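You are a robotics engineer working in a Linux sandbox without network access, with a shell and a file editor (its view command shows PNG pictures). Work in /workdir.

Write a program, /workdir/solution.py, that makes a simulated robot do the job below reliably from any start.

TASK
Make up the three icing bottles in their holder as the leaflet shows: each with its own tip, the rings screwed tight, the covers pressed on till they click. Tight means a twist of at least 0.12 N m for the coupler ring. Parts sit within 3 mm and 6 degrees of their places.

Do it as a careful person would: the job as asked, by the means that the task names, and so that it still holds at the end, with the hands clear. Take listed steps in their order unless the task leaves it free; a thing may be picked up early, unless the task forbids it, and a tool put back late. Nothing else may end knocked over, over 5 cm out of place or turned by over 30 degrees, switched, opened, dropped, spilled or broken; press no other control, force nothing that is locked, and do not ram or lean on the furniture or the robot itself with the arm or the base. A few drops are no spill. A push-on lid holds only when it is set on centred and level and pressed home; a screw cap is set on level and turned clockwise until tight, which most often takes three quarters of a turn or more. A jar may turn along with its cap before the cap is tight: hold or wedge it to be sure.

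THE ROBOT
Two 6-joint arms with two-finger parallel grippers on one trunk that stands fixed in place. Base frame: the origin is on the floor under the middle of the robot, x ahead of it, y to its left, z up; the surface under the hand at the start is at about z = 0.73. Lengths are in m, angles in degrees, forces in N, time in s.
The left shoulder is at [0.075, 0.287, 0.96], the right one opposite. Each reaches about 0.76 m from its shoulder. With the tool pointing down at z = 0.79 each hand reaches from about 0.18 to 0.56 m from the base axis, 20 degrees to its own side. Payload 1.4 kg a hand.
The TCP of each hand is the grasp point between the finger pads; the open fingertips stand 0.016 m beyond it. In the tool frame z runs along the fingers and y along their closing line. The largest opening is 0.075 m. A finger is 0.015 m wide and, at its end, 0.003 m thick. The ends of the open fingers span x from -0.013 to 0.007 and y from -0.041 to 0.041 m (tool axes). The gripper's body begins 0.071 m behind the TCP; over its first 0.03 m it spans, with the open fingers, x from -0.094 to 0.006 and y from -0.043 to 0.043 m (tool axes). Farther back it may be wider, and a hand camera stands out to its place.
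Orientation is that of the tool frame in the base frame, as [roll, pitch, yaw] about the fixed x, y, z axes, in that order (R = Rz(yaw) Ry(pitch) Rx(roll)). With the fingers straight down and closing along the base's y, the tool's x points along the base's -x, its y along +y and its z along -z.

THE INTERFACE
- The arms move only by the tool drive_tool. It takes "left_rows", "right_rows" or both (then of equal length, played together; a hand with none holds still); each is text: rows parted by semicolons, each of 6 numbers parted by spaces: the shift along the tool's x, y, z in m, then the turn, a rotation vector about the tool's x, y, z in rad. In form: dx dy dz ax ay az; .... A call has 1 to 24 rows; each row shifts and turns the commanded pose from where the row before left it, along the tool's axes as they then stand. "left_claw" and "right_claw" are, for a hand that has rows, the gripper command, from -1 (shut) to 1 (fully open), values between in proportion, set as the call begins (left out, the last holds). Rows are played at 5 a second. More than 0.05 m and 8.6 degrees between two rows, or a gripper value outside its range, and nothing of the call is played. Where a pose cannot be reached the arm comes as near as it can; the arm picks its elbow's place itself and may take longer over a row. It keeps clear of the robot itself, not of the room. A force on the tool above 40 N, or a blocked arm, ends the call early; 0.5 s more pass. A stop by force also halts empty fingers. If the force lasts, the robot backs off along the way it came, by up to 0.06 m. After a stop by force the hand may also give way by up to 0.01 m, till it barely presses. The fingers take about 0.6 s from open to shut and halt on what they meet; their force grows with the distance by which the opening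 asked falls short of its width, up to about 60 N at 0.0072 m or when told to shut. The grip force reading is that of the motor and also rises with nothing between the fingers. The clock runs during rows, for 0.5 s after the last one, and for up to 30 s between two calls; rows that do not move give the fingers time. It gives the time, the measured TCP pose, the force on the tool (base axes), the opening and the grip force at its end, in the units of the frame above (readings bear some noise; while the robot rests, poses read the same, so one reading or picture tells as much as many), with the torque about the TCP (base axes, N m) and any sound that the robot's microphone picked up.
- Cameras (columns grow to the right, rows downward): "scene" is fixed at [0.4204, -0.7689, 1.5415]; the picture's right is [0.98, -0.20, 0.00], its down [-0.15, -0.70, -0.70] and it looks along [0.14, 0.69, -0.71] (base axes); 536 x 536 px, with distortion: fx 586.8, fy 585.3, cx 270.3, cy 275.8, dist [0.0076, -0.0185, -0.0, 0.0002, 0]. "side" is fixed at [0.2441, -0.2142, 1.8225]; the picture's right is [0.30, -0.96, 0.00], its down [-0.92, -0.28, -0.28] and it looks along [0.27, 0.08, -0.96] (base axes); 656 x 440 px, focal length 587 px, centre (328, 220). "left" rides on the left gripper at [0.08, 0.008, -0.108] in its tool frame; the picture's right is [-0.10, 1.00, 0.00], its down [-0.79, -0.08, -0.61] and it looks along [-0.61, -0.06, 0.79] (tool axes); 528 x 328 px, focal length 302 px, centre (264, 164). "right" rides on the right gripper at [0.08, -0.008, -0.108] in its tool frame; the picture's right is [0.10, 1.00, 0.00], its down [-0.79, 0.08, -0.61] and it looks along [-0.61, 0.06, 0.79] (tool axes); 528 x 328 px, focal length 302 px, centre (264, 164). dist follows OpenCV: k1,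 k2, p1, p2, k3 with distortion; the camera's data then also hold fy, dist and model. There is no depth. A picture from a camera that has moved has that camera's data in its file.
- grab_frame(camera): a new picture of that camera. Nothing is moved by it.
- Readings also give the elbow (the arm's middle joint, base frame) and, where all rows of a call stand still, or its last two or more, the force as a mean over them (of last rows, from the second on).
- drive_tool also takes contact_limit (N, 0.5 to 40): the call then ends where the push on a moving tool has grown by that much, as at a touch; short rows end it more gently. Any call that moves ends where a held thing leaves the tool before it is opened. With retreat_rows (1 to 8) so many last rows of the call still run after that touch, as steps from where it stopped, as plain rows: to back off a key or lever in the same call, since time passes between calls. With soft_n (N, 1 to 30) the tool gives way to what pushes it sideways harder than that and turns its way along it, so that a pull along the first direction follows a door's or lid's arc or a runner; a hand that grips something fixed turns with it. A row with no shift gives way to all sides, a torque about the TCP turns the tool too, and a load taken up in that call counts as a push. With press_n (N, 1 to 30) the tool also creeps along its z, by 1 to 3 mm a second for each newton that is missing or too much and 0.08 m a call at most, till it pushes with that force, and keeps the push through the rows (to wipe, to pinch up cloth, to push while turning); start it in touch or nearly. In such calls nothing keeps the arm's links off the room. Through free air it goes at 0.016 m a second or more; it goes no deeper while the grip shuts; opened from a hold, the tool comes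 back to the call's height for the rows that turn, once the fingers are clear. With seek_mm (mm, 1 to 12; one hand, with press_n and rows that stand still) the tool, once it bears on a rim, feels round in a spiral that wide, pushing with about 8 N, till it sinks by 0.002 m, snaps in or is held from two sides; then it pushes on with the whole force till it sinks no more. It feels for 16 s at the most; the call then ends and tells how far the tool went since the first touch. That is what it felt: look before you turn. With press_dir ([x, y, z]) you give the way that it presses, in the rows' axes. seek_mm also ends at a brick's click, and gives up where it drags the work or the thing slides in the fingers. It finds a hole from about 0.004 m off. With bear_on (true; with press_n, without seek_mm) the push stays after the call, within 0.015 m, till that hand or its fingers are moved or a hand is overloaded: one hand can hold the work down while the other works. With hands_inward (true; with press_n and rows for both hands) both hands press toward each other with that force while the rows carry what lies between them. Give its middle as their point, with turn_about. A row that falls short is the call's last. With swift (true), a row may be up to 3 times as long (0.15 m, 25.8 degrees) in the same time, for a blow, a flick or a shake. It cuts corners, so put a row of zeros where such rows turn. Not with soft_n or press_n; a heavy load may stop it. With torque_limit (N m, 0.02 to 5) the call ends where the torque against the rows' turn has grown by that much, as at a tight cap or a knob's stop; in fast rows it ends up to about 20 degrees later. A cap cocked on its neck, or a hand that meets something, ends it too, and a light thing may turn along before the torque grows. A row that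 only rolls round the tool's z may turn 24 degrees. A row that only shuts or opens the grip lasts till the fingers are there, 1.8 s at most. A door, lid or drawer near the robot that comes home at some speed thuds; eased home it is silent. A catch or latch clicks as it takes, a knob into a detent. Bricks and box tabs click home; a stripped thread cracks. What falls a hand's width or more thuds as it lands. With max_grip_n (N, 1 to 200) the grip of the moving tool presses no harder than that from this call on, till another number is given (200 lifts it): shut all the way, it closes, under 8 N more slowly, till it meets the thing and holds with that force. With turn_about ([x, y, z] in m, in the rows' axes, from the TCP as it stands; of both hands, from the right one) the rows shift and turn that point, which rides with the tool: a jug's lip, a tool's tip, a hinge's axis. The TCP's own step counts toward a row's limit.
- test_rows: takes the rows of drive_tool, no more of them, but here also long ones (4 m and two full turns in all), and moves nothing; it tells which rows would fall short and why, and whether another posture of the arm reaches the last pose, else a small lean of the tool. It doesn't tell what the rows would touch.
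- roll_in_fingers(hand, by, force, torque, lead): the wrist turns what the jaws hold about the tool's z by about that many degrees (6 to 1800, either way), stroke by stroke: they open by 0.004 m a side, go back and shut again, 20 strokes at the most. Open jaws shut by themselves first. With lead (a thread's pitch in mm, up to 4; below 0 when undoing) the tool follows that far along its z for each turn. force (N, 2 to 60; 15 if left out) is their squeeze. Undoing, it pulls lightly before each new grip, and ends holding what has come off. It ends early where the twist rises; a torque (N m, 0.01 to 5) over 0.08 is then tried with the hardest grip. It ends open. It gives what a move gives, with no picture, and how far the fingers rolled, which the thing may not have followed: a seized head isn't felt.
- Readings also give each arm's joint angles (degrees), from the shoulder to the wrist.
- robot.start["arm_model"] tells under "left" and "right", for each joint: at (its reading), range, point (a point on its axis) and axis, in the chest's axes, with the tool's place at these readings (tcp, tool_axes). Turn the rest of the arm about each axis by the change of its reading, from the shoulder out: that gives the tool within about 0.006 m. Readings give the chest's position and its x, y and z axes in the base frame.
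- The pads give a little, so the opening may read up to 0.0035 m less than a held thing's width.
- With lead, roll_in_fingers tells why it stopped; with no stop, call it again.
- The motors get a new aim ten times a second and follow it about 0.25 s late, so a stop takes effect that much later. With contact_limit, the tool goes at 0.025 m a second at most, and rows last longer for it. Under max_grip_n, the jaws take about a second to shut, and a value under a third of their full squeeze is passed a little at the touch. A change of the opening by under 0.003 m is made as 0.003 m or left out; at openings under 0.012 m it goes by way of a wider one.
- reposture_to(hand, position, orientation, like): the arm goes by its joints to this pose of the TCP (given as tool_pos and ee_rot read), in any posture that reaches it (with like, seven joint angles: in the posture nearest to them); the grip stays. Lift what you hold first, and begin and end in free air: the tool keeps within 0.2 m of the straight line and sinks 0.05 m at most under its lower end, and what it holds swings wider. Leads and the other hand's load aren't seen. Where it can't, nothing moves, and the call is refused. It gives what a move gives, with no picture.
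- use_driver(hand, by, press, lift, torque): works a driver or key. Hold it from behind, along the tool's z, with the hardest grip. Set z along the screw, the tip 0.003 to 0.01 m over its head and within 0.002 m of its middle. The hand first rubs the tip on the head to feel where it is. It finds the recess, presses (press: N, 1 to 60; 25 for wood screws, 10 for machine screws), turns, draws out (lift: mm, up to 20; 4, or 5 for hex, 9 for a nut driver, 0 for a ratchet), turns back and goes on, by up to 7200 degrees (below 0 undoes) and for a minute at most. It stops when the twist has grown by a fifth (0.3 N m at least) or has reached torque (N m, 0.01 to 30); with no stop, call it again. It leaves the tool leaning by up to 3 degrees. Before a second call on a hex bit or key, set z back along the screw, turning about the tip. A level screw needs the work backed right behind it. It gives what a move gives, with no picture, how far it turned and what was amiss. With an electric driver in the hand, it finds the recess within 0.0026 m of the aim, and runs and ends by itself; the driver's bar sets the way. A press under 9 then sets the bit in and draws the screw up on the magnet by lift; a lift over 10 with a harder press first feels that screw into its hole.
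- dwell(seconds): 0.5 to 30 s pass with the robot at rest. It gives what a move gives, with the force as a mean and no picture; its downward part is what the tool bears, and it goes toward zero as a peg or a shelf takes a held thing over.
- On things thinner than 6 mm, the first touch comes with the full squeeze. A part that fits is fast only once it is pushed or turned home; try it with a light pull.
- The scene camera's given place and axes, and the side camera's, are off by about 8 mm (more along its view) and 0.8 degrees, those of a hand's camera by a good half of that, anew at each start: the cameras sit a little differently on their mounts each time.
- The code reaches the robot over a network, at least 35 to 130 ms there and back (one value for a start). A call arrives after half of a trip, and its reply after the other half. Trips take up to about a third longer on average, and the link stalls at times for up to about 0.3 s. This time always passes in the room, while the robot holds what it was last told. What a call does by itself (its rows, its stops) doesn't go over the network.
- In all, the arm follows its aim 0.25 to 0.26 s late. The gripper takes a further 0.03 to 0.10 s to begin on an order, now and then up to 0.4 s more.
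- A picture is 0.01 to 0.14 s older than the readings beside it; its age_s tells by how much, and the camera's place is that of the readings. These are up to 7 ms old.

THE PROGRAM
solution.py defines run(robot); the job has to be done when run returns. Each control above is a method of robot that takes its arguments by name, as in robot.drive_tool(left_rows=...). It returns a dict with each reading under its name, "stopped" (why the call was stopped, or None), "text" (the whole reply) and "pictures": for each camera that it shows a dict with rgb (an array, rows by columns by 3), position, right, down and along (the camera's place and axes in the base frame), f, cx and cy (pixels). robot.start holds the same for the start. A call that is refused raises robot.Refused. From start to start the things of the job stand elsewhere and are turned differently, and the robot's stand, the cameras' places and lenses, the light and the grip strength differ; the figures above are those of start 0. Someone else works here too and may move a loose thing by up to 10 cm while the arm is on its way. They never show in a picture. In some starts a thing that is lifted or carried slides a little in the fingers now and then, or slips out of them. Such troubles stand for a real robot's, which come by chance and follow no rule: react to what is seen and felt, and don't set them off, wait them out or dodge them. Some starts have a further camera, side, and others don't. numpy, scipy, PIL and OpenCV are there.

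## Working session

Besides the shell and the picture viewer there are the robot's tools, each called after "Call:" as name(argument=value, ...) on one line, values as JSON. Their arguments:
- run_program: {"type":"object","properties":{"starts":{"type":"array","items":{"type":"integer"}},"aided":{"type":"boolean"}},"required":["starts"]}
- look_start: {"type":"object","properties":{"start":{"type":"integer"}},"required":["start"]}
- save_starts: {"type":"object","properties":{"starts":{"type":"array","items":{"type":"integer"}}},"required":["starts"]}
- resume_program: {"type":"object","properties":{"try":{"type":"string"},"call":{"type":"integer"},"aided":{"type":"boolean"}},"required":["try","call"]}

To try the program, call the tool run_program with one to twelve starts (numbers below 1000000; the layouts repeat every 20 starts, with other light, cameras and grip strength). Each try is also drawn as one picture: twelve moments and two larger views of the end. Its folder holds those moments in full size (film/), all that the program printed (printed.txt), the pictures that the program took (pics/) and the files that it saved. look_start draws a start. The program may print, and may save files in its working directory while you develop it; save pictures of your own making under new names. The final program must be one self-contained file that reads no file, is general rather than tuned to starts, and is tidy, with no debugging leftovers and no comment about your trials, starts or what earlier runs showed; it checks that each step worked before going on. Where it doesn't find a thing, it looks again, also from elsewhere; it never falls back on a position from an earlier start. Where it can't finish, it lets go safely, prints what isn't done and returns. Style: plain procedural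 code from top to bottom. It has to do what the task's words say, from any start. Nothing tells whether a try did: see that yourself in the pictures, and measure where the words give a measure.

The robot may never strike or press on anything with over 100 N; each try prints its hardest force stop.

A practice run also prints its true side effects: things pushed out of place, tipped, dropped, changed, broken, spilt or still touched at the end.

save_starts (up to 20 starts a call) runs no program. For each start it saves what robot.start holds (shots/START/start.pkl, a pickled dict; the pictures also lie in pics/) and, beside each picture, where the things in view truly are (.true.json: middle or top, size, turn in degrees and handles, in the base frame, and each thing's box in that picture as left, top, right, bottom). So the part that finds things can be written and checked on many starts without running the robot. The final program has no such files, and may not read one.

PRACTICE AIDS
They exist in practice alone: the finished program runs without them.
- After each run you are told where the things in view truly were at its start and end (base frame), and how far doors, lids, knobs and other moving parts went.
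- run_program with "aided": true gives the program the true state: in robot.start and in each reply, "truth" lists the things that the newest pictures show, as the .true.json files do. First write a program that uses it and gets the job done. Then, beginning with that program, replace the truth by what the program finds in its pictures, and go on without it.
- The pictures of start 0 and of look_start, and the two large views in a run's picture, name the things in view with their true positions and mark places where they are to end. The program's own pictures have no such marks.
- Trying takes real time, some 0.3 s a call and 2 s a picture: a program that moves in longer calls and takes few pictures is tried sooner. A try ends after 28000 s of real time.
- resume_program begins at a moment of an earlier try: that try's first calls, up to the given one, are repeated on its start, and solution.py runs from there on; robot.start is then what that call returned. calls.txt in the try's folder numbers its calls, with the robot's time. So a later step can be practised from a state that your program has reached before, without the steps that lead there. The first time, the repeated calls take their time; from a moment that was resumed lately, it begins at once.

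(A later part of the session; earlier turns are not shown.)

```bash
cd /workdir && cat src/d_plan.py src/dev.py src/hooks.py src/inject.py
```

```text
# ---------------------------------------------------------------- keeping clear

def hand_points(width):
    """Points all over a hand at this opening, in the tool frame (m)."""
    z, share, sign, outer = grid(np.linspace(16, -60, 12), (0, 0.3, 0.6, 1), (-1, 1), (0, 1)).T
    thick = np.interp(z, (-60, -43, -11.5, 16), (27, 22, 8, 3))
    fingers = np.c_[6 + share * (0.85 * z - 26), sign * (width * 500 + outer * thick), z]
    half = max(45, width * 500 + 27)
    rack = grid(np.linspace(-94, 8, 8), np.linspace(-half, half, 9), (-52, -100))
    camera = grid((20, 45, 68, 86, 104), (-18, 0, 18), (-134, -116, -98))
    wrist = grid((-85, -45, -5), (-40, 0, 40), (-130, -170, -210))
    return np.vstack([fingers, rack, camera, wrist]) / 1000


def other_hand(world, hand):
    return world["left" if hand["name"] == "right" else "right"]


def clearance(world, hand, points, skip=()):
    """How far a hand's points stay from the table, the things and the other hand (m)."""
    other = other_hand(world, hand)
    gaps = [points[..., 2] - TABLE]
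    for thing in standing_things(world) + [other]:
        if thing["name"] not in skip:
            local = carry(inverse(where(thing)), points) * 1000
            gaps.append(-depth_inside(thing, local) / 1000 - 0.04 * (thing is other))
    return np.min(gaps, axis=(0, -1))


AMPLE, SCANT = 0.02, 0.006  # the room that a way should have, and the least that will do (m)


def leg_room(world, hand, points, leg, ends):
    """The least clearance on a straight leg, but for what is as tight at the ends of the way."""
    poses = np.array(between(*leg, 0.012, 3))
    room = clearance(world, hand, points @ poses[:, :3, :3].swapaxes(1, 2) + poses[:, None, :3, 3])
    excused = np.min([tight - 0.001 + norm(poses[:, :2, 3] - end[:2, 3]) for end, tight in ends], 0)
    worst, angles = room[room < excused].min(initial=AMPLE), hand["angles"]
    for at in poses[::-3] if worst > SCANT else ():
        angles = solve_arm(hand, at, angles, min(40, hand["angles"][2] - 4))
        if angles is None:
            return 0
    return worst


def route(world, hand, goal):
    """Poses that lead a hand and its load to the goal by a short way with room, or None.

    The way has three straight legs: up and back from the start, across, and in to the goal.
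    """
    start, points = where(hand), hand_points(hand["width"])
    if hand["held"]:
        load = MESHES[hand["held"]["kind"]][:, ::4].reshape(-1, 3) / 1000
        points = np.r_[points, carry(hand["held"]["link"], load)]
    ends = [(at, clearance(world, hand, carry(at, points))) for at in (start, goal)]
    exits = [], []
    for (end, _), found in zip(ends, exits):
        for back, lift in grid((0, 0.04, 0.1), (0, 0.02, 0.04, 0.07, 0.1, 0.13, 0.17, 0.21)):
            via = pose(carry(spun(heading(end)), (-back, 0, lift))) @ end
            found.append((via, 2 * back + lift, leg_room(world, hand, points, (end, via), ends)))
    choices = [(out + into + norm(gap(a, b)[:3]), min(first, last), a, b)
               for (a, out, first), (b, into, last) in itertools.product(*exits)]
    best, way = SCANT, None
    for _, bound, a, b in sorted(choices, key=lambda choice: choice[0]):
        if bound > best:
            room = min(bound, leg_room(world, hand, points, (a, b), ends))
            if room > best:
                best, way = room + 0.001, [a, b, goal]
    return way


def travel(world, hand, goal):
    """Go from free air to free air, more slowly with a load."""
    recall_aim(hand)
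    way = route(world, hand, goal)
    if way is not None:
        move(world, hand, way, *((0.015, 4) if hand["held"] else ()))
    if way is None or norm(gap(where(hand), goal)[:3]) > 0.03:
        raise Trouble("no free way for the " + hand["name"] + " hand")


def side(hand):
    return 1 if hand["name"] == "left" else -1


def park(world, *hands):
    """Take these hands, or both with the outer one first, out of the way."""
    both = sorted((world[name] for name in HANDS), key=lambda hand: -where(hand)[1, 3] * side(hand))
    for hand in hands or both:
        goal = tool_at((0.32, 0.37 * side(hand), 0.95), -5 * side(hand), 20)
        if norm(gap(where(hand), goal)) > 0.1:
            travel(world, hand, goal)


def watch(world, hand, point):
    """Bring a free hand's camera to where it sees a point from another side than its fellow."""
    theirs = point - where(other_hand(world, hand)["camera"])[:3, 3]
    around = point + grid((-0.02, 0, 0.02), (-0.02, 0, 0.02), (-0.015, 0.015))
    choices = []
    for yaw, tilt, distance in grid(range(-100, 101, 15), (20, 35, 50), (0.16, 0.2, 0.25)):
        at = tool_at(point, yaw, tilt) @ pose((0.02, 0, -distance))
        if (at[1, 3] - point[1]) * side(hand) < 0.02 or at[0, 3] < 0.27:
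            continue
        if clearance(world, hand, carry(at, hand_points(hand["width"]))) > 0.015:
            eye = at @ hand["camera"]["link"]
            ours = point - eye[:3, 3]
            across = abs(np.cross(ours, theirs)[2]) / norm(ours) / norm(theirs[:2])
            near = around + 0.04 * -ours / norm(ours)
            choices.append((across * np.mean(~hidden(world, eye, near)) / (0.1 + distance), at))
    for _, at in sorted(choices, key=lambda choice: -choice[0]):
        way = solve_arm(hand, at, bend=45) is not None and route(world, hand, at)
        if way:
            move(world, hand, way)
            return


# ---------------------------------------------------------------- searching

# Tool poses from which the left hand looks over the table, mirrored for the right hand:
# position, yaw and tilt.
LOOKOUTS = [((0.34, 0.1, 0.97), -10, 22), ((0.36, 0.28, 0.94), 0, 20), ((0.4, 0.16, 0.94), 0, 20),
            ((0.46, 0.06, 0.99), -20, 20), ((0.46, 0.3, 0.97), -15, 20), ((0.28, 0.1, 0.94), 0, 0),
            ((0.3, 0.32, 0.94), 15, 0), ((0.52, 0.22, 0.97), -60, 25)]


def lookout(hand, number):
    (x, y, z), yaw, tilt = LOOKOUTS[number]
    return tool_at((x, y * side(hand), z), yaw * side(hand), tilt)


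def look_for_missing(world, hand, reach):
    """Take a picture, and seek in it the things whose places are not known; gives the picture."""
    view = look(world, hand)[0]
    holder, board = world["holder"], world["board"]
    if not holder["known"] and find(world, view, holder, reach):
        board["link"] = board["link"] if board["known"] else where(holder)
    if holder["known"] and not board["known"] and find(world, view, board, 0.12):
        note_backgrounds(world, view)
    for thing in world["frames"]:
        if thing["kind"] in FACES and not thing["known"] and "board" in hand["camera"]["colours"]:
            find(world, view, thing, reach)
    return view


def missing(world):
    return [frame["name"] for frame in world["frames"] if not frame.get("known", True)]


def survey(world):
    """Let each hand find its camera's mount, and then look over the table till all is found."""
    for name in HANDS:
        hand = world[name]
        y = 0.3 * side(hand)
        move(world, hand, [tool_at((0.27, y, 0.97), 0, 0), tool_at((0.25, y, 0.87), 0, -10)])
        for opening in (0.03, 0.075):
            set_jaws(world, hand, opening)
            if calibrate_camera(world, hand) < 0.4:
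                raise Trouble("the " + name + " camera does not show its fingers")
        move(world, hand, [tool_at((0.3, y, 0.97), 0, 10)])
    for numbers in ((0, 1, 2), (3, 4), (5, 6, 7)):
        for name in HANDS:
            for number in numbers:
                travel(world, world[name], lookout(world[name], number))
                look_for_missing(world, world[name], 0.45)
            park(world, world[name])
        if not missing(world):
            return
    raise NotFound("not found: " + ", ".join(missing(world)))


def search(world, thing):
    """Look for a lost thing from one lookout after another, the nearest first and ever wider.

    It may have fallen over, and from one side alone that is not always plain.
    """
    thing["rests"] = RESTS[thing["kind"]]
    spots = [(world[name], lookout(world[name], number))
             for name in HANDS for number in range(len(LOOKOUTS))]
    spots.sort(key=lambda spot: norm(gap(spot[1] @ pose((-0.08, 0, 0.25)), where(thing))[:2]))
    for tries, (hand, at) in enumerate(spots + spots[:8]):
        other = other_hand(world, hand)
        park(world, other)
        travel(world, hand, at)
        view = look_for_missing(world, hand, 0.15 + 0.05 * tries)
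        if thing["known"]:
            watch(world, other, where(thing)[:3, 3])
            tell_rest(world, (view, look(world, other)[0]), thing)
        if thing["known"]:
            return
    raise NotFound("not found: " + thing["name"])


# ---- development hooks
import pickle, time, os
np.set_printoptions(linewidth=200, suppress=True, precision=1)
DEV = {"f": None, "n": 0, "truth": None, "views": [], "clock": 0, "world": None}
def log(*a):
    if DEV["f"] is None: DEV["f"] = open("log.txt", "w")
    print("[%d %.0fs]" % (DEV["n"], DEV["clock"]), *a, file=DEV["f"], flush=True)
def mm(v): return np.round(np.asarray(v) * 1000, 1)
def tw(t): return "%s %s" % (mm(t[:3]), np.round(np.degrees(t[3:]), 1))
def show(a): return "%s yaw %.1f lean %.1f" % (mm(a[:3, 3]), heading(a), lean(a))
class Spy:
    def __init__(s, robot): s.r = robot; s.start = robot.start; s.Refused = robot.Refused; DEV["truth"] = robot.start.get("truth")
    def __getattr__(s, k):
        def call(**kw):
            DEV["n"] += 1
            r = getattr(s.r, k)(**kw)
            DEV["clock"] = r.get("clock", DEV["clock"]); DEV["reply"] = r
            if r.get("truth"): DEV["truth"] = r["truth"]
            extra = [l for l in r["text"].split("\n") if not l.startswith(("left_", "right_", "chest", "clock", "taken", "stops so far", "left joints", "right joints"))]
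            if extra or r["stopped"]: log("REPLY", k, r["stopped"], extra)
            return r
        return call
def overlay(world, view, k=2):
    im = cv2.resize(view["image"].clip(0, 255).astype(np.uint8), None, fx=k, fy=k, interpolation=cv2.INTER_CUBIC)
    eye = where(view["camera"])
    for t in known_things(world) + [view["camera"]["parent"]]:
        for u in project(view, eye, carry(where(t), visible_outline(world, view, t)[0])):
            cv2.circle(im, (int(round((u[0] + .5) * k - .5)), int(round((u[1] + .5) * k - .5))), 1 if k > 2 else 0, (255, 0, 0) if t["kind"] != "hand" else (0, 255, 255), -1)
    return im[::-1, ::-1]
def save_view(world, view, tag=""):
    os.makedirs("ov", exist_ok=True)
    cv2.imwrite("ov/%04d_%s_%s.jpg" % (DEV["n"], view["camera"]["name"][0], tag), overlay(world, view)[:, :, ::-1], [cv2.IMWRITE_JPEG_QUALITY, 92, cv2.IMWRITE_JPEG_SAMPLING_FACTOR, cv2.IMWRITE_JPEG_SAMPLING_FACTOR_444])
def truth_near(thing):
    word = {"holder": "holder", "bottle": "icing bottle", "tip": "piping", "ring": "ring", "cover": "cover", "board": "board"}[thing["kind"]]
    c = carry(where(thing), UP * {"holder": .023, "bottle": .0555, "tip": .021, "ring": .008, "cover": .01, "board": .004}[thing["kind"]])
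    T = [t for t in DEV["truth"] or [] if word in t["name"]]
    if not T: return "no truth"
    t = min(T, key=lambda t: norm(np.array(t["centre"]) - c))
    return "est %s lean %.1f | true %s yaw %s tilt %s" % (mm(c), lean(where(thing)), t["centre"], t["yaw"], t["tilt"])
def things_from_truth(world, truth):
    count = {}
    for t in truth:
        n = t["name"]; kind = [k for w, k in (("holder", "holder"), ("board", "board"), ("icing", "bottle"), ("piping", "tip"), ("ring", "ring"), ("cover", "cover")) if w in n][0]
        count[kind] = count.get(kind, 0) + 1
        name = kind if kind in ("holder", "board") else n.split()[0] + " " + kind if kind in ("bottle", "tip") else "%s %d" % (kind, count[kind])
        world[name] = add_frame(world, spread((.5, .5, .1), (.05, .05, .3 if kind in ("bottle", "holder", "board") else 0)), kind=kind, name=name, parent=None, known=True,
                                link=pose([*t["centre"][:2], t["foot_top_z"][0]]) @ spun(t["yaw"] + 90))

import copy, traceback
def short(n): return "".join(x[0] for x in n.split()) if " " in n else n[:2]
def st(h, goal=None):
    r = DEV["reply"]
    return "%s at %s %s lag %s F %s w %.1f g %s" % (h["name"], show(where(h)), "" if goal is None else "miss " + tw(gap(where(h), goal)), tw(gap(h["read"], h["aim"])), r.get(h["name"] + "_ft_force"), h["width"] * 1000, r.get(h["name"] + "_finger_force"))
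def rel_truth(world, thing):
    """estimate against truth, both in the holder's frame"""
    word = {"holder": "holder", "bottle": "icing bottle", "tip": "piping", "ring": "ring", "cover": "cover", "board": "board"}[thing["kind"]]
    c = carry(where(thing), UP * {"holder": .023, "bottle": .0555, "tip": .021, "ring": .008, "cover": .01, "board": .004}[thing["kind"]])
    for t in DEV["truth"] or []:
        if "holder" in t["name"]: DEV["H"] = pose((*t["centre"][:2], .738)) @ spun(t["yaw"] + 90)
    T = [t for t in DEV["truth"] or [] if word in t["name"]]
    if "H" in DEV and world["holder"]["known"]: c = carry(DEV["H"] @ inverse(where(world["holder"])), c)
    if not T: return "%s est %s lean %.1f" % (short(thing["name"]), mm(c), lean(where(thing)))
    t = min(T, key=lambda t: norm(np.array(t["centre"]) - c))
    return "%s est %s lean %.1f true-est %s yaw %s tilt %s" % (short(thing["name"]), mm(c), lean(where(thing)), mm(np.array(t["centre"]) - c), t["yaw"], t["tilt"])
def dump(world): return {k: v for k, v in world.items() if k != "robot"}
_look = look
def look(world, hand):
    before = where(hand); t = time.time(); pre = copy.deepcopy(dump(world)); tag = traceback.extract_stack(limit=2)[0].name
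    if tag == "line_up": tag = traceback.extract_stack(limit=3)[0].name
    if tag == "<genexpr>": tag = traceback.extract_stack(limit=4)[0].name
    view, s = _look(world, hand)
    log("look", tag, hand["name"], tw(gap(before, where(hand))), " ".join("%s:%d" % (short(k), v[0] * 100) for k, v in s.items()), "%.1fs" % (time.time() - t))
    if DEV.get("thing") and DEV["thing"]["known"]: log("  ", rel_truth(world, DEV["thing"]))
    os.makedirs("st", exist_ok=True); pickle.dump((pre, DEV["reply"]), open("st/%04d.pkl" % DEV["n"], "wb"))
    save_view(world, view, tag); return view, s
def wrap(name, after):
    inner = globals()[name]
    def outer(*a, **k):
        n = DEV["n"]; r = inner(*a, **k); text = after(r, *a, **k)
        if text: log(name, "(%d)" % (DEV["n"] - n), text)
        return r
    globals()[name] = outer
wrap("find", lambda r, w, v, t, reach, beat=0: (r or beat) and "%s beat %.2f -> %s %s" % (t["name"], beat, r and "%.2f" % r[t["name"]][0], rel_truth(w, t)))
wrap("settle", lambda r, w, h, g, *a: st(h, g))
wrap("lower", lambda r, w, h, g, *a: "bearing %.1f " % (bearing(h) * 1000) + st(h, g))
wrap("plan_carry", lambda r, w, t, *a: "%s %s" % (t["name"], r and (r[0]["name"], show(r[1]), r[2])))
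wrap("plan_rescue", lambda r, w, t: "%s at %s: %s" % (t["name"], show(where(t)), r and "%s hold %d %s" % (r[0]["name"], r[2], show(r[1]))))
wrap("plan_shove", lambda r, w, t: "%s %s -> %s" % (r[0]["name"], show(r[1]), show(r[2])))
wrap("tell_rest", lambda r, w, v, t: "%s %s %s" % (t["known"], show(where(t)), rel_truth(w, t)))
wrap("plan_set_down", lambda r, w, h: "%s load %s" % (show(r), show(r @ h["held"]["link"])))
wrap("search", lambda r, w, t: rel_truth(w, t))
wrap("plan_strokes", lambda r, w, t: "%s %s %s..%s" % (r[0]["name"], r[1], r[2][0], r[2][-1]))
wrap("move", lambda r, w, h, goals, *a, **k: k.get("push") and "push %s Mz %.2f " % (k["push"], h["torque"]) + st(h, goals[-1]))
wrap("set_jaws", lambda r, w, h, o, *a: o == 0 and st(h))
wrap("watch", lambda r, w, h, p: show(where(h)))
wrap("calibrate_camera", lambda r, w, h: "%.2f %s" % (r, tw(gap(h["mount"], h["camera"]["link"]))))
wrap("check_seated", lambda r, w, h, t: "%s %s" % (t["name"], tw(gap(seat_pose(t), where(t)))))
wrap("is_on", lambda r, t, d, l, h: d > 0.0045 and "%s %s %s" % (t["name"], r, tw(gap(seat_pose(t), where(t)))))
wrap("twist_tight", lambda r, w, h, t, tilt, f: "%s friction %.2f height %.1f" % (r, f, t["link"][2, 3] * 1000))
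wrap("play", lambda r, w, h, aims, **k: len(aims) == 24 and "max_grip_n" in k and "press %d clicks %d %s" % (k["max_grip_n"] - 10, w["clicks"], st(h)))
_recall = recall_aim
def recall_aim(h):
    a = h["aim"]; _recall(h)
    if a is not h["aim"]: log("recall", h["name"], tw(gap(a, h["aim"])))
wrap("free_hands", lambda r, w: "done")
def _trouble(self, *a): Exception.__init__(self, *a); log("TROUBLE", *a)
Trouble.__init__ = _trouble
_fit_part = fit_part
def fit_part(world, thing):
    DEV["thing"] = thing
    pickle.dump((dump(world), DEV["n"], world.get("steps")), open("cp_%04d.pkl" % DEV["n"], "wb")); log("PART", thing["name"], "cp", DEV["n"])
    _fit_part(world, thing)
_list_parts = list_parts
def list_parts(world):
    if "steps" not in world: world["steps"] = _list_parts(world)
    return world["steps"]
_run = run
def run(robot):
    global new_world, survey
    if RESUME:
        world, DEV["n"], _ = pickle.load(open(RESUME, "rb")); spy = Spy(robot); world["robot"] = spy
        for f in world["frames"]: f.setdefault("rests", [0])
        new_world = lambda robot: world; survey = lambda world: None
        if STEPS: del world["steps"][STEPS:]
        _run(spy)
    else:
        _run(Spy(robot))
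    log("END")

# ---- fault injection (development only): parts are let fall, some of them aslant
FAULT = {"rng": None, "done": set(), "grips": {}, "puts": {}}
DROP_P = {"bottle": 0.25, "tip": 0.12, "ring": 0.4, "cover": 0.4}
PLAIN = (0.2825, 0.4914)
def mark(world): return abs(world["robot"].start["pictures"]["scene"]["position"][0])
def plain(world): return any(abs(mark(world) - x) < 1e-4 for x in PLAIN)
def rng(world):
    if FAULT["rng"] is None: FAULT["rng"] = np.random.default_rng(int(mark(world) * 1e4))
    return FAULT["rng"]
def chance(world, key, p):
    if key in FAULT["done"] or RESUME or plain(world): return False
    FAULT["done"].add(key); hit = rng(world).random() < p
    if hit: log("FAULT", *key)
    return hit
_take = take
def take(world, hand, thing, grip, hold=0):
    _take(world, hand, thing, grip, hold)
    FAULT["grips"][thing["name"]] = hand, grip
    if chance(world, ("drop", thing["name"]), DROP_P[thing["kind"]]):
        goal = raised(where(hand), rng(world).uniform(0.02, 0.05))
        move(world, hand, [goal], 0.012)
        for _ in range(6):
            turn = pose(turn=np.r_[rng(world).uniform(-0.7, 0.7, 2), 0])
            points = carry(goal @ turn, hand_points(0.06))
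            if clearance(world, hand, points) > 0.01 and solve_arm(hand, goal @ turn, bend=40) is not None:
                move(world, hand, [goal @ turn]); break
        hand["held"] = None
        set_jaws(world, hand, hand["width"] + 0.012)
        take_readings(world, world["robot"].dwell(seconds=1))
        move(world, hand, [raised(goal, 0.03)], 0.012)
        hand["held"] = thing
        set_jaws(world, hand, 0, 10)
        log("FAULT not noticed")
_let_go = let_go
def let_go(world, hand, parent, link):
    FAULT["puts"][hand["held"]["name"]] = where(hand); _let_go(world, hand, parent, link)
_fp = fit_part
def fit_part(world, thing):
    if thing["kind"] == "ring" and chance(world, ("untip", thing["name"]), 0.1):
        tip = thing["seat"]["tip"]; park(world); hand, grip = FAULT["grips"][tip["name"]]
        _take(world, hand, tip, FAULT["puts"][tip["name"]])
        travel(world, hand, raised(grip, 0.02)); lower(world, hand, touching(hand, grip)); _let_go(world, hand, None, where(tip)); park(world)
        attach(world, tip, tip["seat"]["parent"], tip["seat"]["link"], spread(.5, 1))
    _fp(world, thing)
_sd, _ph = screw_down, press_home
def screw_down(world, ring):
    if plain(world): _sd(world, ring)
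def press_home(world, cover):
    if plain(world): _ph(world, cover)
```

```bash
cd /workdir && cat src/e_work.py
```

```text
# ---------------------------------------------------------------- taking and putting

# How each kind is held: the tool z that lies on its axis, that point's height on it, its width
# there and the opening before (mm). The first is the usual hold, the others are for tight spots.
HOLDS = {"bottle": [(0, 66, 44, 66), (0, 70, 44, 56)],
         "tip": [(11, 13.5, 26, 48), (11, 15, 25, 38), (11, 30, 17, 28)],
         "ring": [(14, 7.5, 38, 60), (12.5, 8.5, 38, 50)],
         "cover": [(14, 8, 20, 42), (12, 10, 20, 32)]}
# Each kind's seat: its height on what carries it, how far above that the two first meet, and how
# far above it the thing may be let go (mm). A ring that stays higher rests on the tip's flange.
SEATS = {"bottle": (POCKET_FLOOR, 36, 4), "tip": (99.5, 12, 4), "ring": (98.5, 43, 1.5),
         "cover": (129, 13, 4)}


def grip_pose(thing, at, yaw, tilt, hold=0):
    depth, height = np.array(HOLDS[thing["kind"]][hold][:2]) / 1000
    return tool_at(carry(at, UP * height), yaw, tilt) @ pose((0.001, 0, -depth))


def open_width(thing, hold=0):
    return HOLDS[thing["kind"]][hold][3] / 1000


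def seat_pose(thing):
    return where(thing["seat"]["parent"]) @ thing["seat"]["link"]


def room_at(world, hand, thing, grip):
    """How far the open hand stays from everything else when it is around a thing (m)."""
    points = hand_points(open_width(thing))
    body = points[points[:, 2] < 0.003]
    return min(0.015, clearance(world, hand, carry(grip, body), [thing["name"]]),
               clearance(world, hand, carry(grip, points), [thing["name"], "board"]) + 0.004)


def best_yaw(world, hand, thing, at, tilt, above):
    """The yaw that lets the hand reach a thing at this pose with the most room, or None."""
    natural = np.degrees(np.arctan2(at[1, 3] - 0.287 * side(hand), at[0, 3]))
    square = heading(at) % 90 + np.array([-90, 0])
    choices = []
    for yaw in square if thing["kind"] == "bottle" else range(-90, 91, 10):
        grip = grip_pose(thing, at, yaw, tilt)
        room = room_at(world, hand, thing, grip)
        choices.append((room - 4e-5 * abs(yaw - natural), room, yaw, grip))
    for _, room, yaw, grip in sorted(choices, key=lambda choice: -choice[0]):
        if room > 0.004 and all(solve_arm(hand, raised(grip, height), bend=45) is not None
                                for height in (above, -0.01)):
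            return yaw
    return None


def plan_carry(world, thing):
    """The hand, its grip and its last yaw that carry an upright thing to its seat, or None."""
    start, end, above = where(thing), seat_pose(thing), thing["seat"]["mouth"] + 0.02
    for tilt, name in itertools.product(range(20, 51, 5), HANDS) if lean(start) < 45 else ():
        first = best_yaw(world, world[name], thing, start, tilt, 0.06)
        last = None if first is None else best_yaw(world, world[name], thing, end, tilt, above)
        if last is not None:
            return world[name], grip_pose(thing, start, first, tilt), last
    return None


def plan_rescue(world, thing):
    """The hand, grip and hold for a thing that has fallen over or is in a tight spot, or None.

    The more the fingers come from its top, the more nearly upright they can set it down.
    """
    at, choices = where(thing), []
    if is_lying(at):
        turns = np.add.outer((0, 180), range(-40, 41, 10)).ravel()
    else:
        turns = range(0, 360, 90 if thing["kind"] == "bottle" else 10)
    for name, hold in itertools.product(HANDS, range(1, len(HOLDS[thing["kind"]]))):
        points = hand_points(open_width(thing, hold))
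        for turn, tilt in grid(turns, range(-35, 51, 5)):
            grip = grip_pose(thing, at, heading(at) + turn, tilt, hold)
            room = min(0.008, clearance(world, world[name], carry(grip, points)))
            from_top, askew = -grip[:3, 2] @ at[:3, 2], abs(grip[:3, 1] @ at[:3, 2])
            near = at[1, 3] * side(world[name])
            if room > 0.0015:
                score = min(from_top, 0.8) - askew + 20 * room + 0.1 * near
                choices.append((score, world[name], grip, hold))
    for _, hand, grip, hold in sorted(choices, key=lambda choice: -choice[0]):
        if all(solve_arm(hand, raised(grip, up), bend=40) is not None for up in (0.05, -0.005)):
            return hand, grip, hold
    return None


def plan_shove(world, thing):
    """The hand and both ends of a stroke of its shut fingers that pushes a thing into the open."""
    body = carry(where(thing), MESHES[thing["kind"]] / 1000).reshape(-1, 3)
    middle = np.r_[body[:, :2].mean(0), body[:, 2].min() + 0.008]
    ways = [carry(spun(angle), (1, 0, 0)) for angle in range(0, 360, 20)]
    ways.sort(key=lambda way: -room_for(world, thing, pose(middle + 0.035 * way)))
    for way, tilt, yaw, name in itertools.product(ways[:14], (30, 15), range(-90, 91, 15), HANDS):
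        end = tool_at(middle + 0.025 * way, yaw, tilt) @ pose((0, 0, -0.016))
        start = pose(way * (((body - middle) @ way).min() - 0.037)) @ end
        stroke = np.array([carry(at, hand_points(0)) for at in between(start, end, 0.008)])
        if (clearance(world, world[name], carry(start, hand_points(0))) > 0.002
                and clearance(world, world[name], stroke, [thing["name"]]).min() > 0.002
                and all(solve_arm(world[name], at, bend=40) is not None
                        for at in (raised(start, 0.05), start, end))):
            return world[name], start, end
    raise Trouble("no hand can get at the " + thing["name"])


def shove(world, thing):
    """Push a thing out of a corner in which the fingers cannot get around it."""
    hand, start, end = plan_shove(world, thing)
    set_jaws(world, hand, 0, 6)
    travel(world, hand, raised(start, 0.05))
    look(world, hand)
    move(world, hand, [raised(start, 0.008)], 0.012)
    settle(world, hand, start, 0.002, 0.0015)
    move(world, hand, [end, raised(end, 0.05)], 0.005)
    set_jaws(world, hand, open_width(thing))
    park(world)
    lose(thing)


def take(world, hand, thing, grip, hold=0):
    """Pick a thing up, making sure on the way that it is still where the plan has it."""
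    name, planned = thing["name"], where(thing)
    set_jaws(world, hand, open_width(thing, hold))
    travel(world, hand, raised(grip, 0.05))
    for height in (0.008, 0.002):
        loosen(world, thing, spread((0.7, 0.7, 0), 0))
        thing["known"] = look(world, hand)[1].get(name, (0,))[0] > 0.4
        moved = gap(planned, where(thing))
        if not thing["known"] or norm(moved[:2]) > 0.008 or norm(moved[3:]) > 0.15:
            raise Trouble("the " + name + " is not where it was")
        goal = where(thing) @ inverse(planned) @ grip
        move(world, hand, [raised(goal, height)], 1.5 * height + 0.001)
    settle(world, hand, goal, 0.0012, 0.0012)
    for force in (6, 30 if thing["kind"] == "bottle" else 15):
        set_jaws(world, hand, 0, force)
    if abs(hand["width"] * 1000 - HOLDS[thing["kind"]][hold][2] + 1) > 4.5:
        thing["known"] = False
        raise Trouble("the " + name + " is not between the fingers")
    link = inverse(where(hand)) @ where(thing)
    link = pose(turn=np.cross(link[:3, 2], link[:3, 2] * (1, 0, 1))) @ link  # the pads square it
    link[1, 3] = 0
    attach(world, thing, hand, link, spread(1, 2))
    if thing["kind"] == "tip":  # its cone rolls between the pads as they shut
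        loosen_grip(world, thing, 2.5, 0)
    hand.update(held=thing, grip=hand["width"])
    move(world, hand, [where(hand), raised(where(hand), 0.02)], 0.008)
    look(world, hand)


def over_seat(hand, yaw, height):
    """The tool pose, at about this yaw, that holds the hand's load this high over its seat."""
    at, back = raised(seat_pose(hand["held"]), height), inverse(hand["held"]["link"])
    turn = yaw - heading(at @ back)
    return at @ spun(90 * round(turn / 90) if hand["held"]["kind"] == "bottle" else turn) @ back


def look_with_both(world, hand, thing):
    """Let both cameras look; gives the better share of a thing's outline that they find."""
    return max(look(world, looker)[1].get(thing["name"], (0,))[0]
               for looker in (hand, other_hand(world, hand)))


def is_on(thing, distance, slant, height):
    """Whether a thing is within a distance (m), a slant (degrees) and a height (m) of its seat."""
    local = inverse(seat_pose(thing)) @ where(thing)
    return norm(local[:3, 3]) < distance and lean(local) < slant and local[2, 3] < height


def lose(thing):
    thing.update(link=where(thing), parent=None, known=False, done=False)


def check_seated(world, hand, thing):
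    """Make sure that the pictures show a thing on its seat; a bottle may have shifted under it."""
    for _ in range(3):
        if thing["parent"]["kind"] == "bottle":
            loosen(world, thing["parent"], spread((0.8, 0.8, 0), (0.3, 0.3, 2)))
        if look_with_both(world, hand, thing) > 0.45 and is_on(thing, 0.004, 6, 0.004):
            return
        loosen(world, thing, spread(1.5, 2))
    lose(thing)
    raise Trouble("the " + thing["name"] + " does not sit right")


def put(world, hand, yaw):
    """Lower the held thing onto its seat, without pressing it, while the other hand watches."""
    thing = hand["held"]
    seat, mouth = thing["seat"], thing["seat"]["mouth"]
    for _ in range(2):
        travel(world, hand, over_seat(hand, yaw, mouth + 0.014))
        look(world, hand)
        if norm(gap(where(hand), over_seat(hand, yaw, mouth + 0.014))[:2]) < 0.015:
            break
    watch(world, other_hand(world, hand), raised(seat_pose(thing), mouth)[:3, 3])
    if thing["kind"] == "ring":
        check_seated(world, hand, seat["tip"])
    for ahead in (0, 0, -0.002, 0.002):  # the hand's own camera tells this direction worst
        move(world, hand, [over_seat(hand, yaw, mouth + 0.008)], 0.005)
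        if look_with_both(world, hand, thing) < 0.35:
            raise Trouble("the " + thing["name"] + " is not seen in the fingers")
        shift = pose(carry(spun(yaw), (ahead, 0, 0)))
        settle(world, hand, shift @ over_seat(hand, yaw, mouth + 0.004), 0.0007, 0.0025)
        lower(world, hand, shift @ over_seat(hand, yaw, 0))
        look_with_both(world, hand, thing)
        if is_on(thing, 0.005, 8, seat["slack"]):
            return
    raise Trouble("the " + thing["name"] + " does not go onto its seat")


def release(world, hand, thing):
    """Stop pushing, and open the fingers."""
    move(world, hand, [where(hand)], 0.008)
    set_jaws(world, hand, open_width(thing) - 0.008)


def draw_back(world, hand):
    move(world, hand, [where(hand) @ pose((0, 0, -0.045))], 0.012)


def let_go(world, hand, parent, link):
    """Leave the held thing at this place on a parent (None for the base)."""
    thing, hand["held"] = hand["held"], None
    release(world, hand, thing)
    attach(world, thing, parent, link, spread(0.8, (1.5, 1.5, 3 * (thing["kind"] == "bottle"))))
    draw_back(world, hand)


def touching(hand, at):
    """The tool pose, straight over or under this one, at which its load just meets the table."""
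    return raised(at, TABLE - lowest(hand["held"], at @ hand["held"]["link"]))


def plan_set_down(world, hand):
    """A tool pose over the free table before the board, which both hands reach at many tilts.

    It leaves the held thing so nearly upright that it comes to stand, or else lying.
    """
    thing, choices = hand["held"], []
    for x, y, yaw, tilt in grid((0.32, 0.35), (0.15, 0.22), (90, 45), range(-45, 51, 5)):
        at = touching(hand, tool_at((x, y * side(hand), 0), -yaw * side(hand), tilt))
        leaning = lean(at @ thing["link"])
        off = leaning if leaning < 28 else 30 + abs(leaning - RESTS[thing["kind"]][1])
        choices.append((off, at))
    for _, at in sorted(choices, key=lambda choice: round(choice[0])):
        if (room_for(world, thing, at @ thing["link"]) > 0.03
                and room_at(world, hand, thing, at) > 0.004
                and solve_arm(hand, at, bend=45) is not None
                and route(world, hand, raised(at, 0.02))):
            return at
    raise Trouble("no spot to set the " + thing["name"] + " down")


def set_down(world, hand):
    """Leave the held thing on the free table."""
    thing = hand["held"]
    move(world, hand, [raised(where(hand), 0.045)], 0.008)
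    park(world, other_hand(world, hand))
    look(world, hand)
    at = plan_set_down(world, hand)
    travel(world, hand, raised(at, 0.02))
    look(world, hand)
    lower(world, hand, raised(touching(hand, at), -0.001))
    let_go(world, hand, None, where(thing))
    park(world)
    lose(thing)


def fetch(world, thing):
    """Set a thing on its seat, by way of the free table where it cannot go straight there."""
    for _ in range(4):
        if not thing["known"]:
            search(world, thing)
        park(world)
        plan = plan_carry(world, thing)
        if plan is not None:
            hand, grip, yaw = plan
            take(world, hand, thing, grip)
            put(world, hand, yaw)
            let_go(world, hand, thing["seat"]["parent"], thing["seat"]["link"])
            check_seated(world, hand, thing)
            return
        plan = plan_rescue(world, thing)
        if plan is None:
            shove(world, thing)
        else:
            hand, grip, hold = plan
            take(world, hand, thing, grip, hold)
            set_down(world, hand)
    raise Trouble("the " + thing["name"] + " does not come to stand")


def free_hands(world):
    """After a step has gone wrong: set down what is held, open the fingers and draw back."""
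    for hand in (world[name] for name in HANDS):
        thing = hand["held"]
        if thing and not hand["slipped"]:
            try:
                set_down(world, hand)
            except Trouble:
                if not hand["slipped"]:
                    raise
        if hand["held"]:
            lose(thing)
            hand.update(held=None, slipped=False)
        if where(hand)[2, 3] < 0.92:
            set_jaws(world, hand, max(hand["width"], 0.05))
            draw_back(world, hand)


# ---------------------------------------------------------------- screwing and pressing

RING_PITCH, RING_HOME = 0.0034, 0.089  # a turn's lead, and the tight ring's height on its bottle
TIGHT = 0.27  # N m beyond the friction, well over the 0.12 that is asked


def stack_grip(thing, yaw, tilt):
    """The tool pose around a ring or cover that lies on the axis of its bottle."""
    foot = carry(where(thing["parent"]), UP * thing["link"][2, 3])
    return grip_pose(thing, pose(foot), yaw, tilt)


def plan_strokes(world, thing):
    """The hand, least tilt and falling yaws of a long clockwise stroke around a seated thing."""
    best = (None, 0, [])
    for tilt, name in itertools.product(range(20, 41, 5), HANDS):
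        yaws = []
        for yaw in range(90, -91, -5):
            grip = stack_grip(thing, yaw, tilt)
            free = (solve_arm(world[name], raised(grip, 0.01), bend=45) is not None
                    and room_at(world, world[name], thing, grip) > 0.004)
            yaws = yaws + [yaw] if free else []
            if len(yaws) > len(best[2]):
                best = (world[name], tilt, yaws)
        if len(best[2]) > (16 if thing["kind"] == "ring" else 5):
            break
    if len(best[2]) < 6:
        raise Trouble("no hand can get at the " + thing["name"])
    spare = max(0, len(best[2]) - 21) // 2
    return best[0], best[1], best[2][spare:spare + 21]


def reach_around(world, hand, thing, yaw, tilt):
    """Bring the open fingers around a seated thing."""
    set_jaws(world, hand, open_width(thing) - 0.008)
    for _ in range(2):
        travel(world, hand, stack_grip(thing, yaw, tilt) @ pose((0, 0, -0.045)))
        look(world, hand)
        if norm(gap(where(hand) @ pose((0, 0, 0.045)), stack_grip(thing, yaw, tilt))[:3]) < 0.015:
            break
    move(world, hand, [stack_grip(thing, yaw, tilt)], 0.012)


def line_up(world, hand, thing, yaw, tilt):
    """Centre the open fingers on a seated thing, whose bottle has some play in its pocket."""
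    loosen(world, thing["parent"], spread((0.3, 0.3, 0), (0, 0, 2)))
    loosen(world, thing, spread((0, 0, 0.6), 0))
    look(world, hand)
    settle(world, hand, stack_grip(thing, yaw, tilt), 0.0012, 0.0015)


def twist_tight(world, hand, ring, tilt, friction):
    """Turn a ring on in small steps with a firm grip; gives whether it holds against that.

    The bottle turns along till its pocket holds it, and is then turned back square.
    """
    yaw, torques = heading(where(hand)), [0]
    set_jaws(world, hand, 0, 35)
    for turn in np.arange(0, 40, 1.25):
        move(world, hand, [stack_grip(ring, yaw - turn, tilt)], push=1)
        torques.append(hand["torque"] - friction)
        if min(torques[-2:]) > TIGHT:
            move(world, hand, [stack_grip(ring, heading(where(hand)) + 4.5, tilt)], turn=1.5)
            return True
    return False


def screw_down(world, ring):
    """Turn a ring clockwise, stroke by stroke, till it is tight at the foot of its thread."""
    park(world)
    hand, tilt, yaws = plan_strokes(world, ring)
    reach_around(world, hand, ring, yaws[0], tilt)
    frictions, resisted = [], False
    for _ in range(int(5 * 360 / (yaws[0] - yaws[-1])) + 6):
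        line_up(world, hand, ring, yaws[0], tilt)
        low = ring["link"][2, 3] < RING_HOME + 0.002
        tight = False
        if resisted:
            tight = twist_tight(world, hand, ring, tilt, np.median(frictions))
            resisted = False
        else:
            set_jaws(world, hand, 0, 15)
            reply = move(world, hand, [stack_grip(ring, yaw, tilt) for yaw in yaws], push=2,
                         torque_limit=0.15)
            frictions.append(hand["torque"])
            resisted = reply["short"] or hand["torque"] > np.median(frictions) + 0.07
        end = heading(where(hand))
        height = max(RING_HOME, ring["link"][2, 3] - RING_PITCH * (yaws[0] - end) / 360)
        ring["link"] = raised(ring["link"], height - ring["link"][2, 3])
        release(world, hand, ring)
        if tight:
            draw_back(world, hand)
            if not low:
                raise Trouble("the " + ring["name"] + " jams above its seat")
            return
        move(world, hand, [stack_grip(ring, yaw, tilt) for yaw in yaws[::-1] if yaw >= end - 1])
    raise Trouble("the " + ring["name"] + " does not get tight")


def press_home(world, cover):
    """Push a cover straight down and ease off, harder each time, till it clicks."""
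    park(world)
    hand, tilt, yaws = plan_strokes(world, cover)
    yaw = yaws[len(yaws) // 2]
    reach_around(world, hand, cover, yaw, tilt)
    line_up(world, hand, cover, yaw, tilt)
    set_jaws(world, hand, 0, 15)
    at, clicks = where(hand), world["clicks"]
    for _ in range(7):
        force = cover["push"] = min(cover.get("push", 8) + 4, 44)
        pushes = np.interp(range(24), (0, 11, 15, 23), (2, force, force, 2))
        aims = [aim_for(hand, at, push) for push in pushes]
        reply = play(world, hand, aims, max_grip_n=force + 10)
        if world["clicks"] > clicks or reply["short"]:
            break
    release(world, hand, cover)
    draw_back(world, hand)
    if world["clicks"] == clicks:
        raise Trouble("the " + cover["name"] + " does not click")


# ---------------------------------------------------------------- the job

def list_parts(world):
    """Give each part its seat; gives the parts in the order of the leaflet's steps."""
    order = {kind: sorted((world[f"{kind} {number}"] for number in "123"),
                          key=lambda thing: -where(thing)[0, 3]) for kind in ("ring", "cover")}
    order["bottle"] = [world[colour + " bottle"] for colour in LEAFLET]
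    order["tip"] = [world[finish + " tip"] for finish, _ in LEAFLET.values()]
    for kind, sizes in SEATS.items():
        height, mouth, slack = np.array(sizes) / 1000
        for thing, (colour, (finish, pocket)) in zip(order[kind], LEAFLET.items()):
            parent, shift = ("holder", pocket) if kind == "bottle" else (colour + " bottle", 0)
            thing["seat"] = {"parent": world[parent], "tip": world[finish + " tip"],
                             "link": pose((0, shift * POCKET_PITCH / 1000, height)),
                             "mouth": mouth, "slack": slack}
    return [thing for kind in SEATS for thing in order[kind]]


def fit_part(world, thing):
    """Set a part on its seat, unless it is there already, and make it fast."""
    if thing["parent"] is None:
        thing["clicks"] = world["clicks"]
        fetch(world, thing)
    if thing["kind"] == "ring":
        screw_down(world, thing)
    if thing["kind"] == "cover" and world["clicks"] == thing["clicks"]:
        press_home(world, thing)
    thing["done"] = True


def fit_all(world, parts):
    """Fit the parts in their order; after a trouble, go on with the first that is not done."""
    for tries_left in range(12, -1, -1):
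        try:
            for thing in parts:
                if not thing["done"]:
                    fit_part(world, thing)
            return
        except Trouble:
            if not tries_left:
                raise
            free_hands(world)


def run(robot):
    world = new_world(robot)
    parts = None
    try:
        survey(world)
        parts = list_parts(world)
        fit_all(world, parts)
        park(world)
    except (Trouble, NotFound, robot.Refused) as trouble:
        print("Stopped:", trouble)
        left = [f"{thing['name']} onto the {thing['seat']['parent']['name']}"
                for thing in parts or () if not thing["done"]]
        print("Not done:", "the whole job" if parts is None else ", ".join(left) or "nothing")
        try:
            free_hands(world)
            park(world)
        except (Trouble, robot.Refused) as trouble:
            print("The hands are not clear:", trouble)
```

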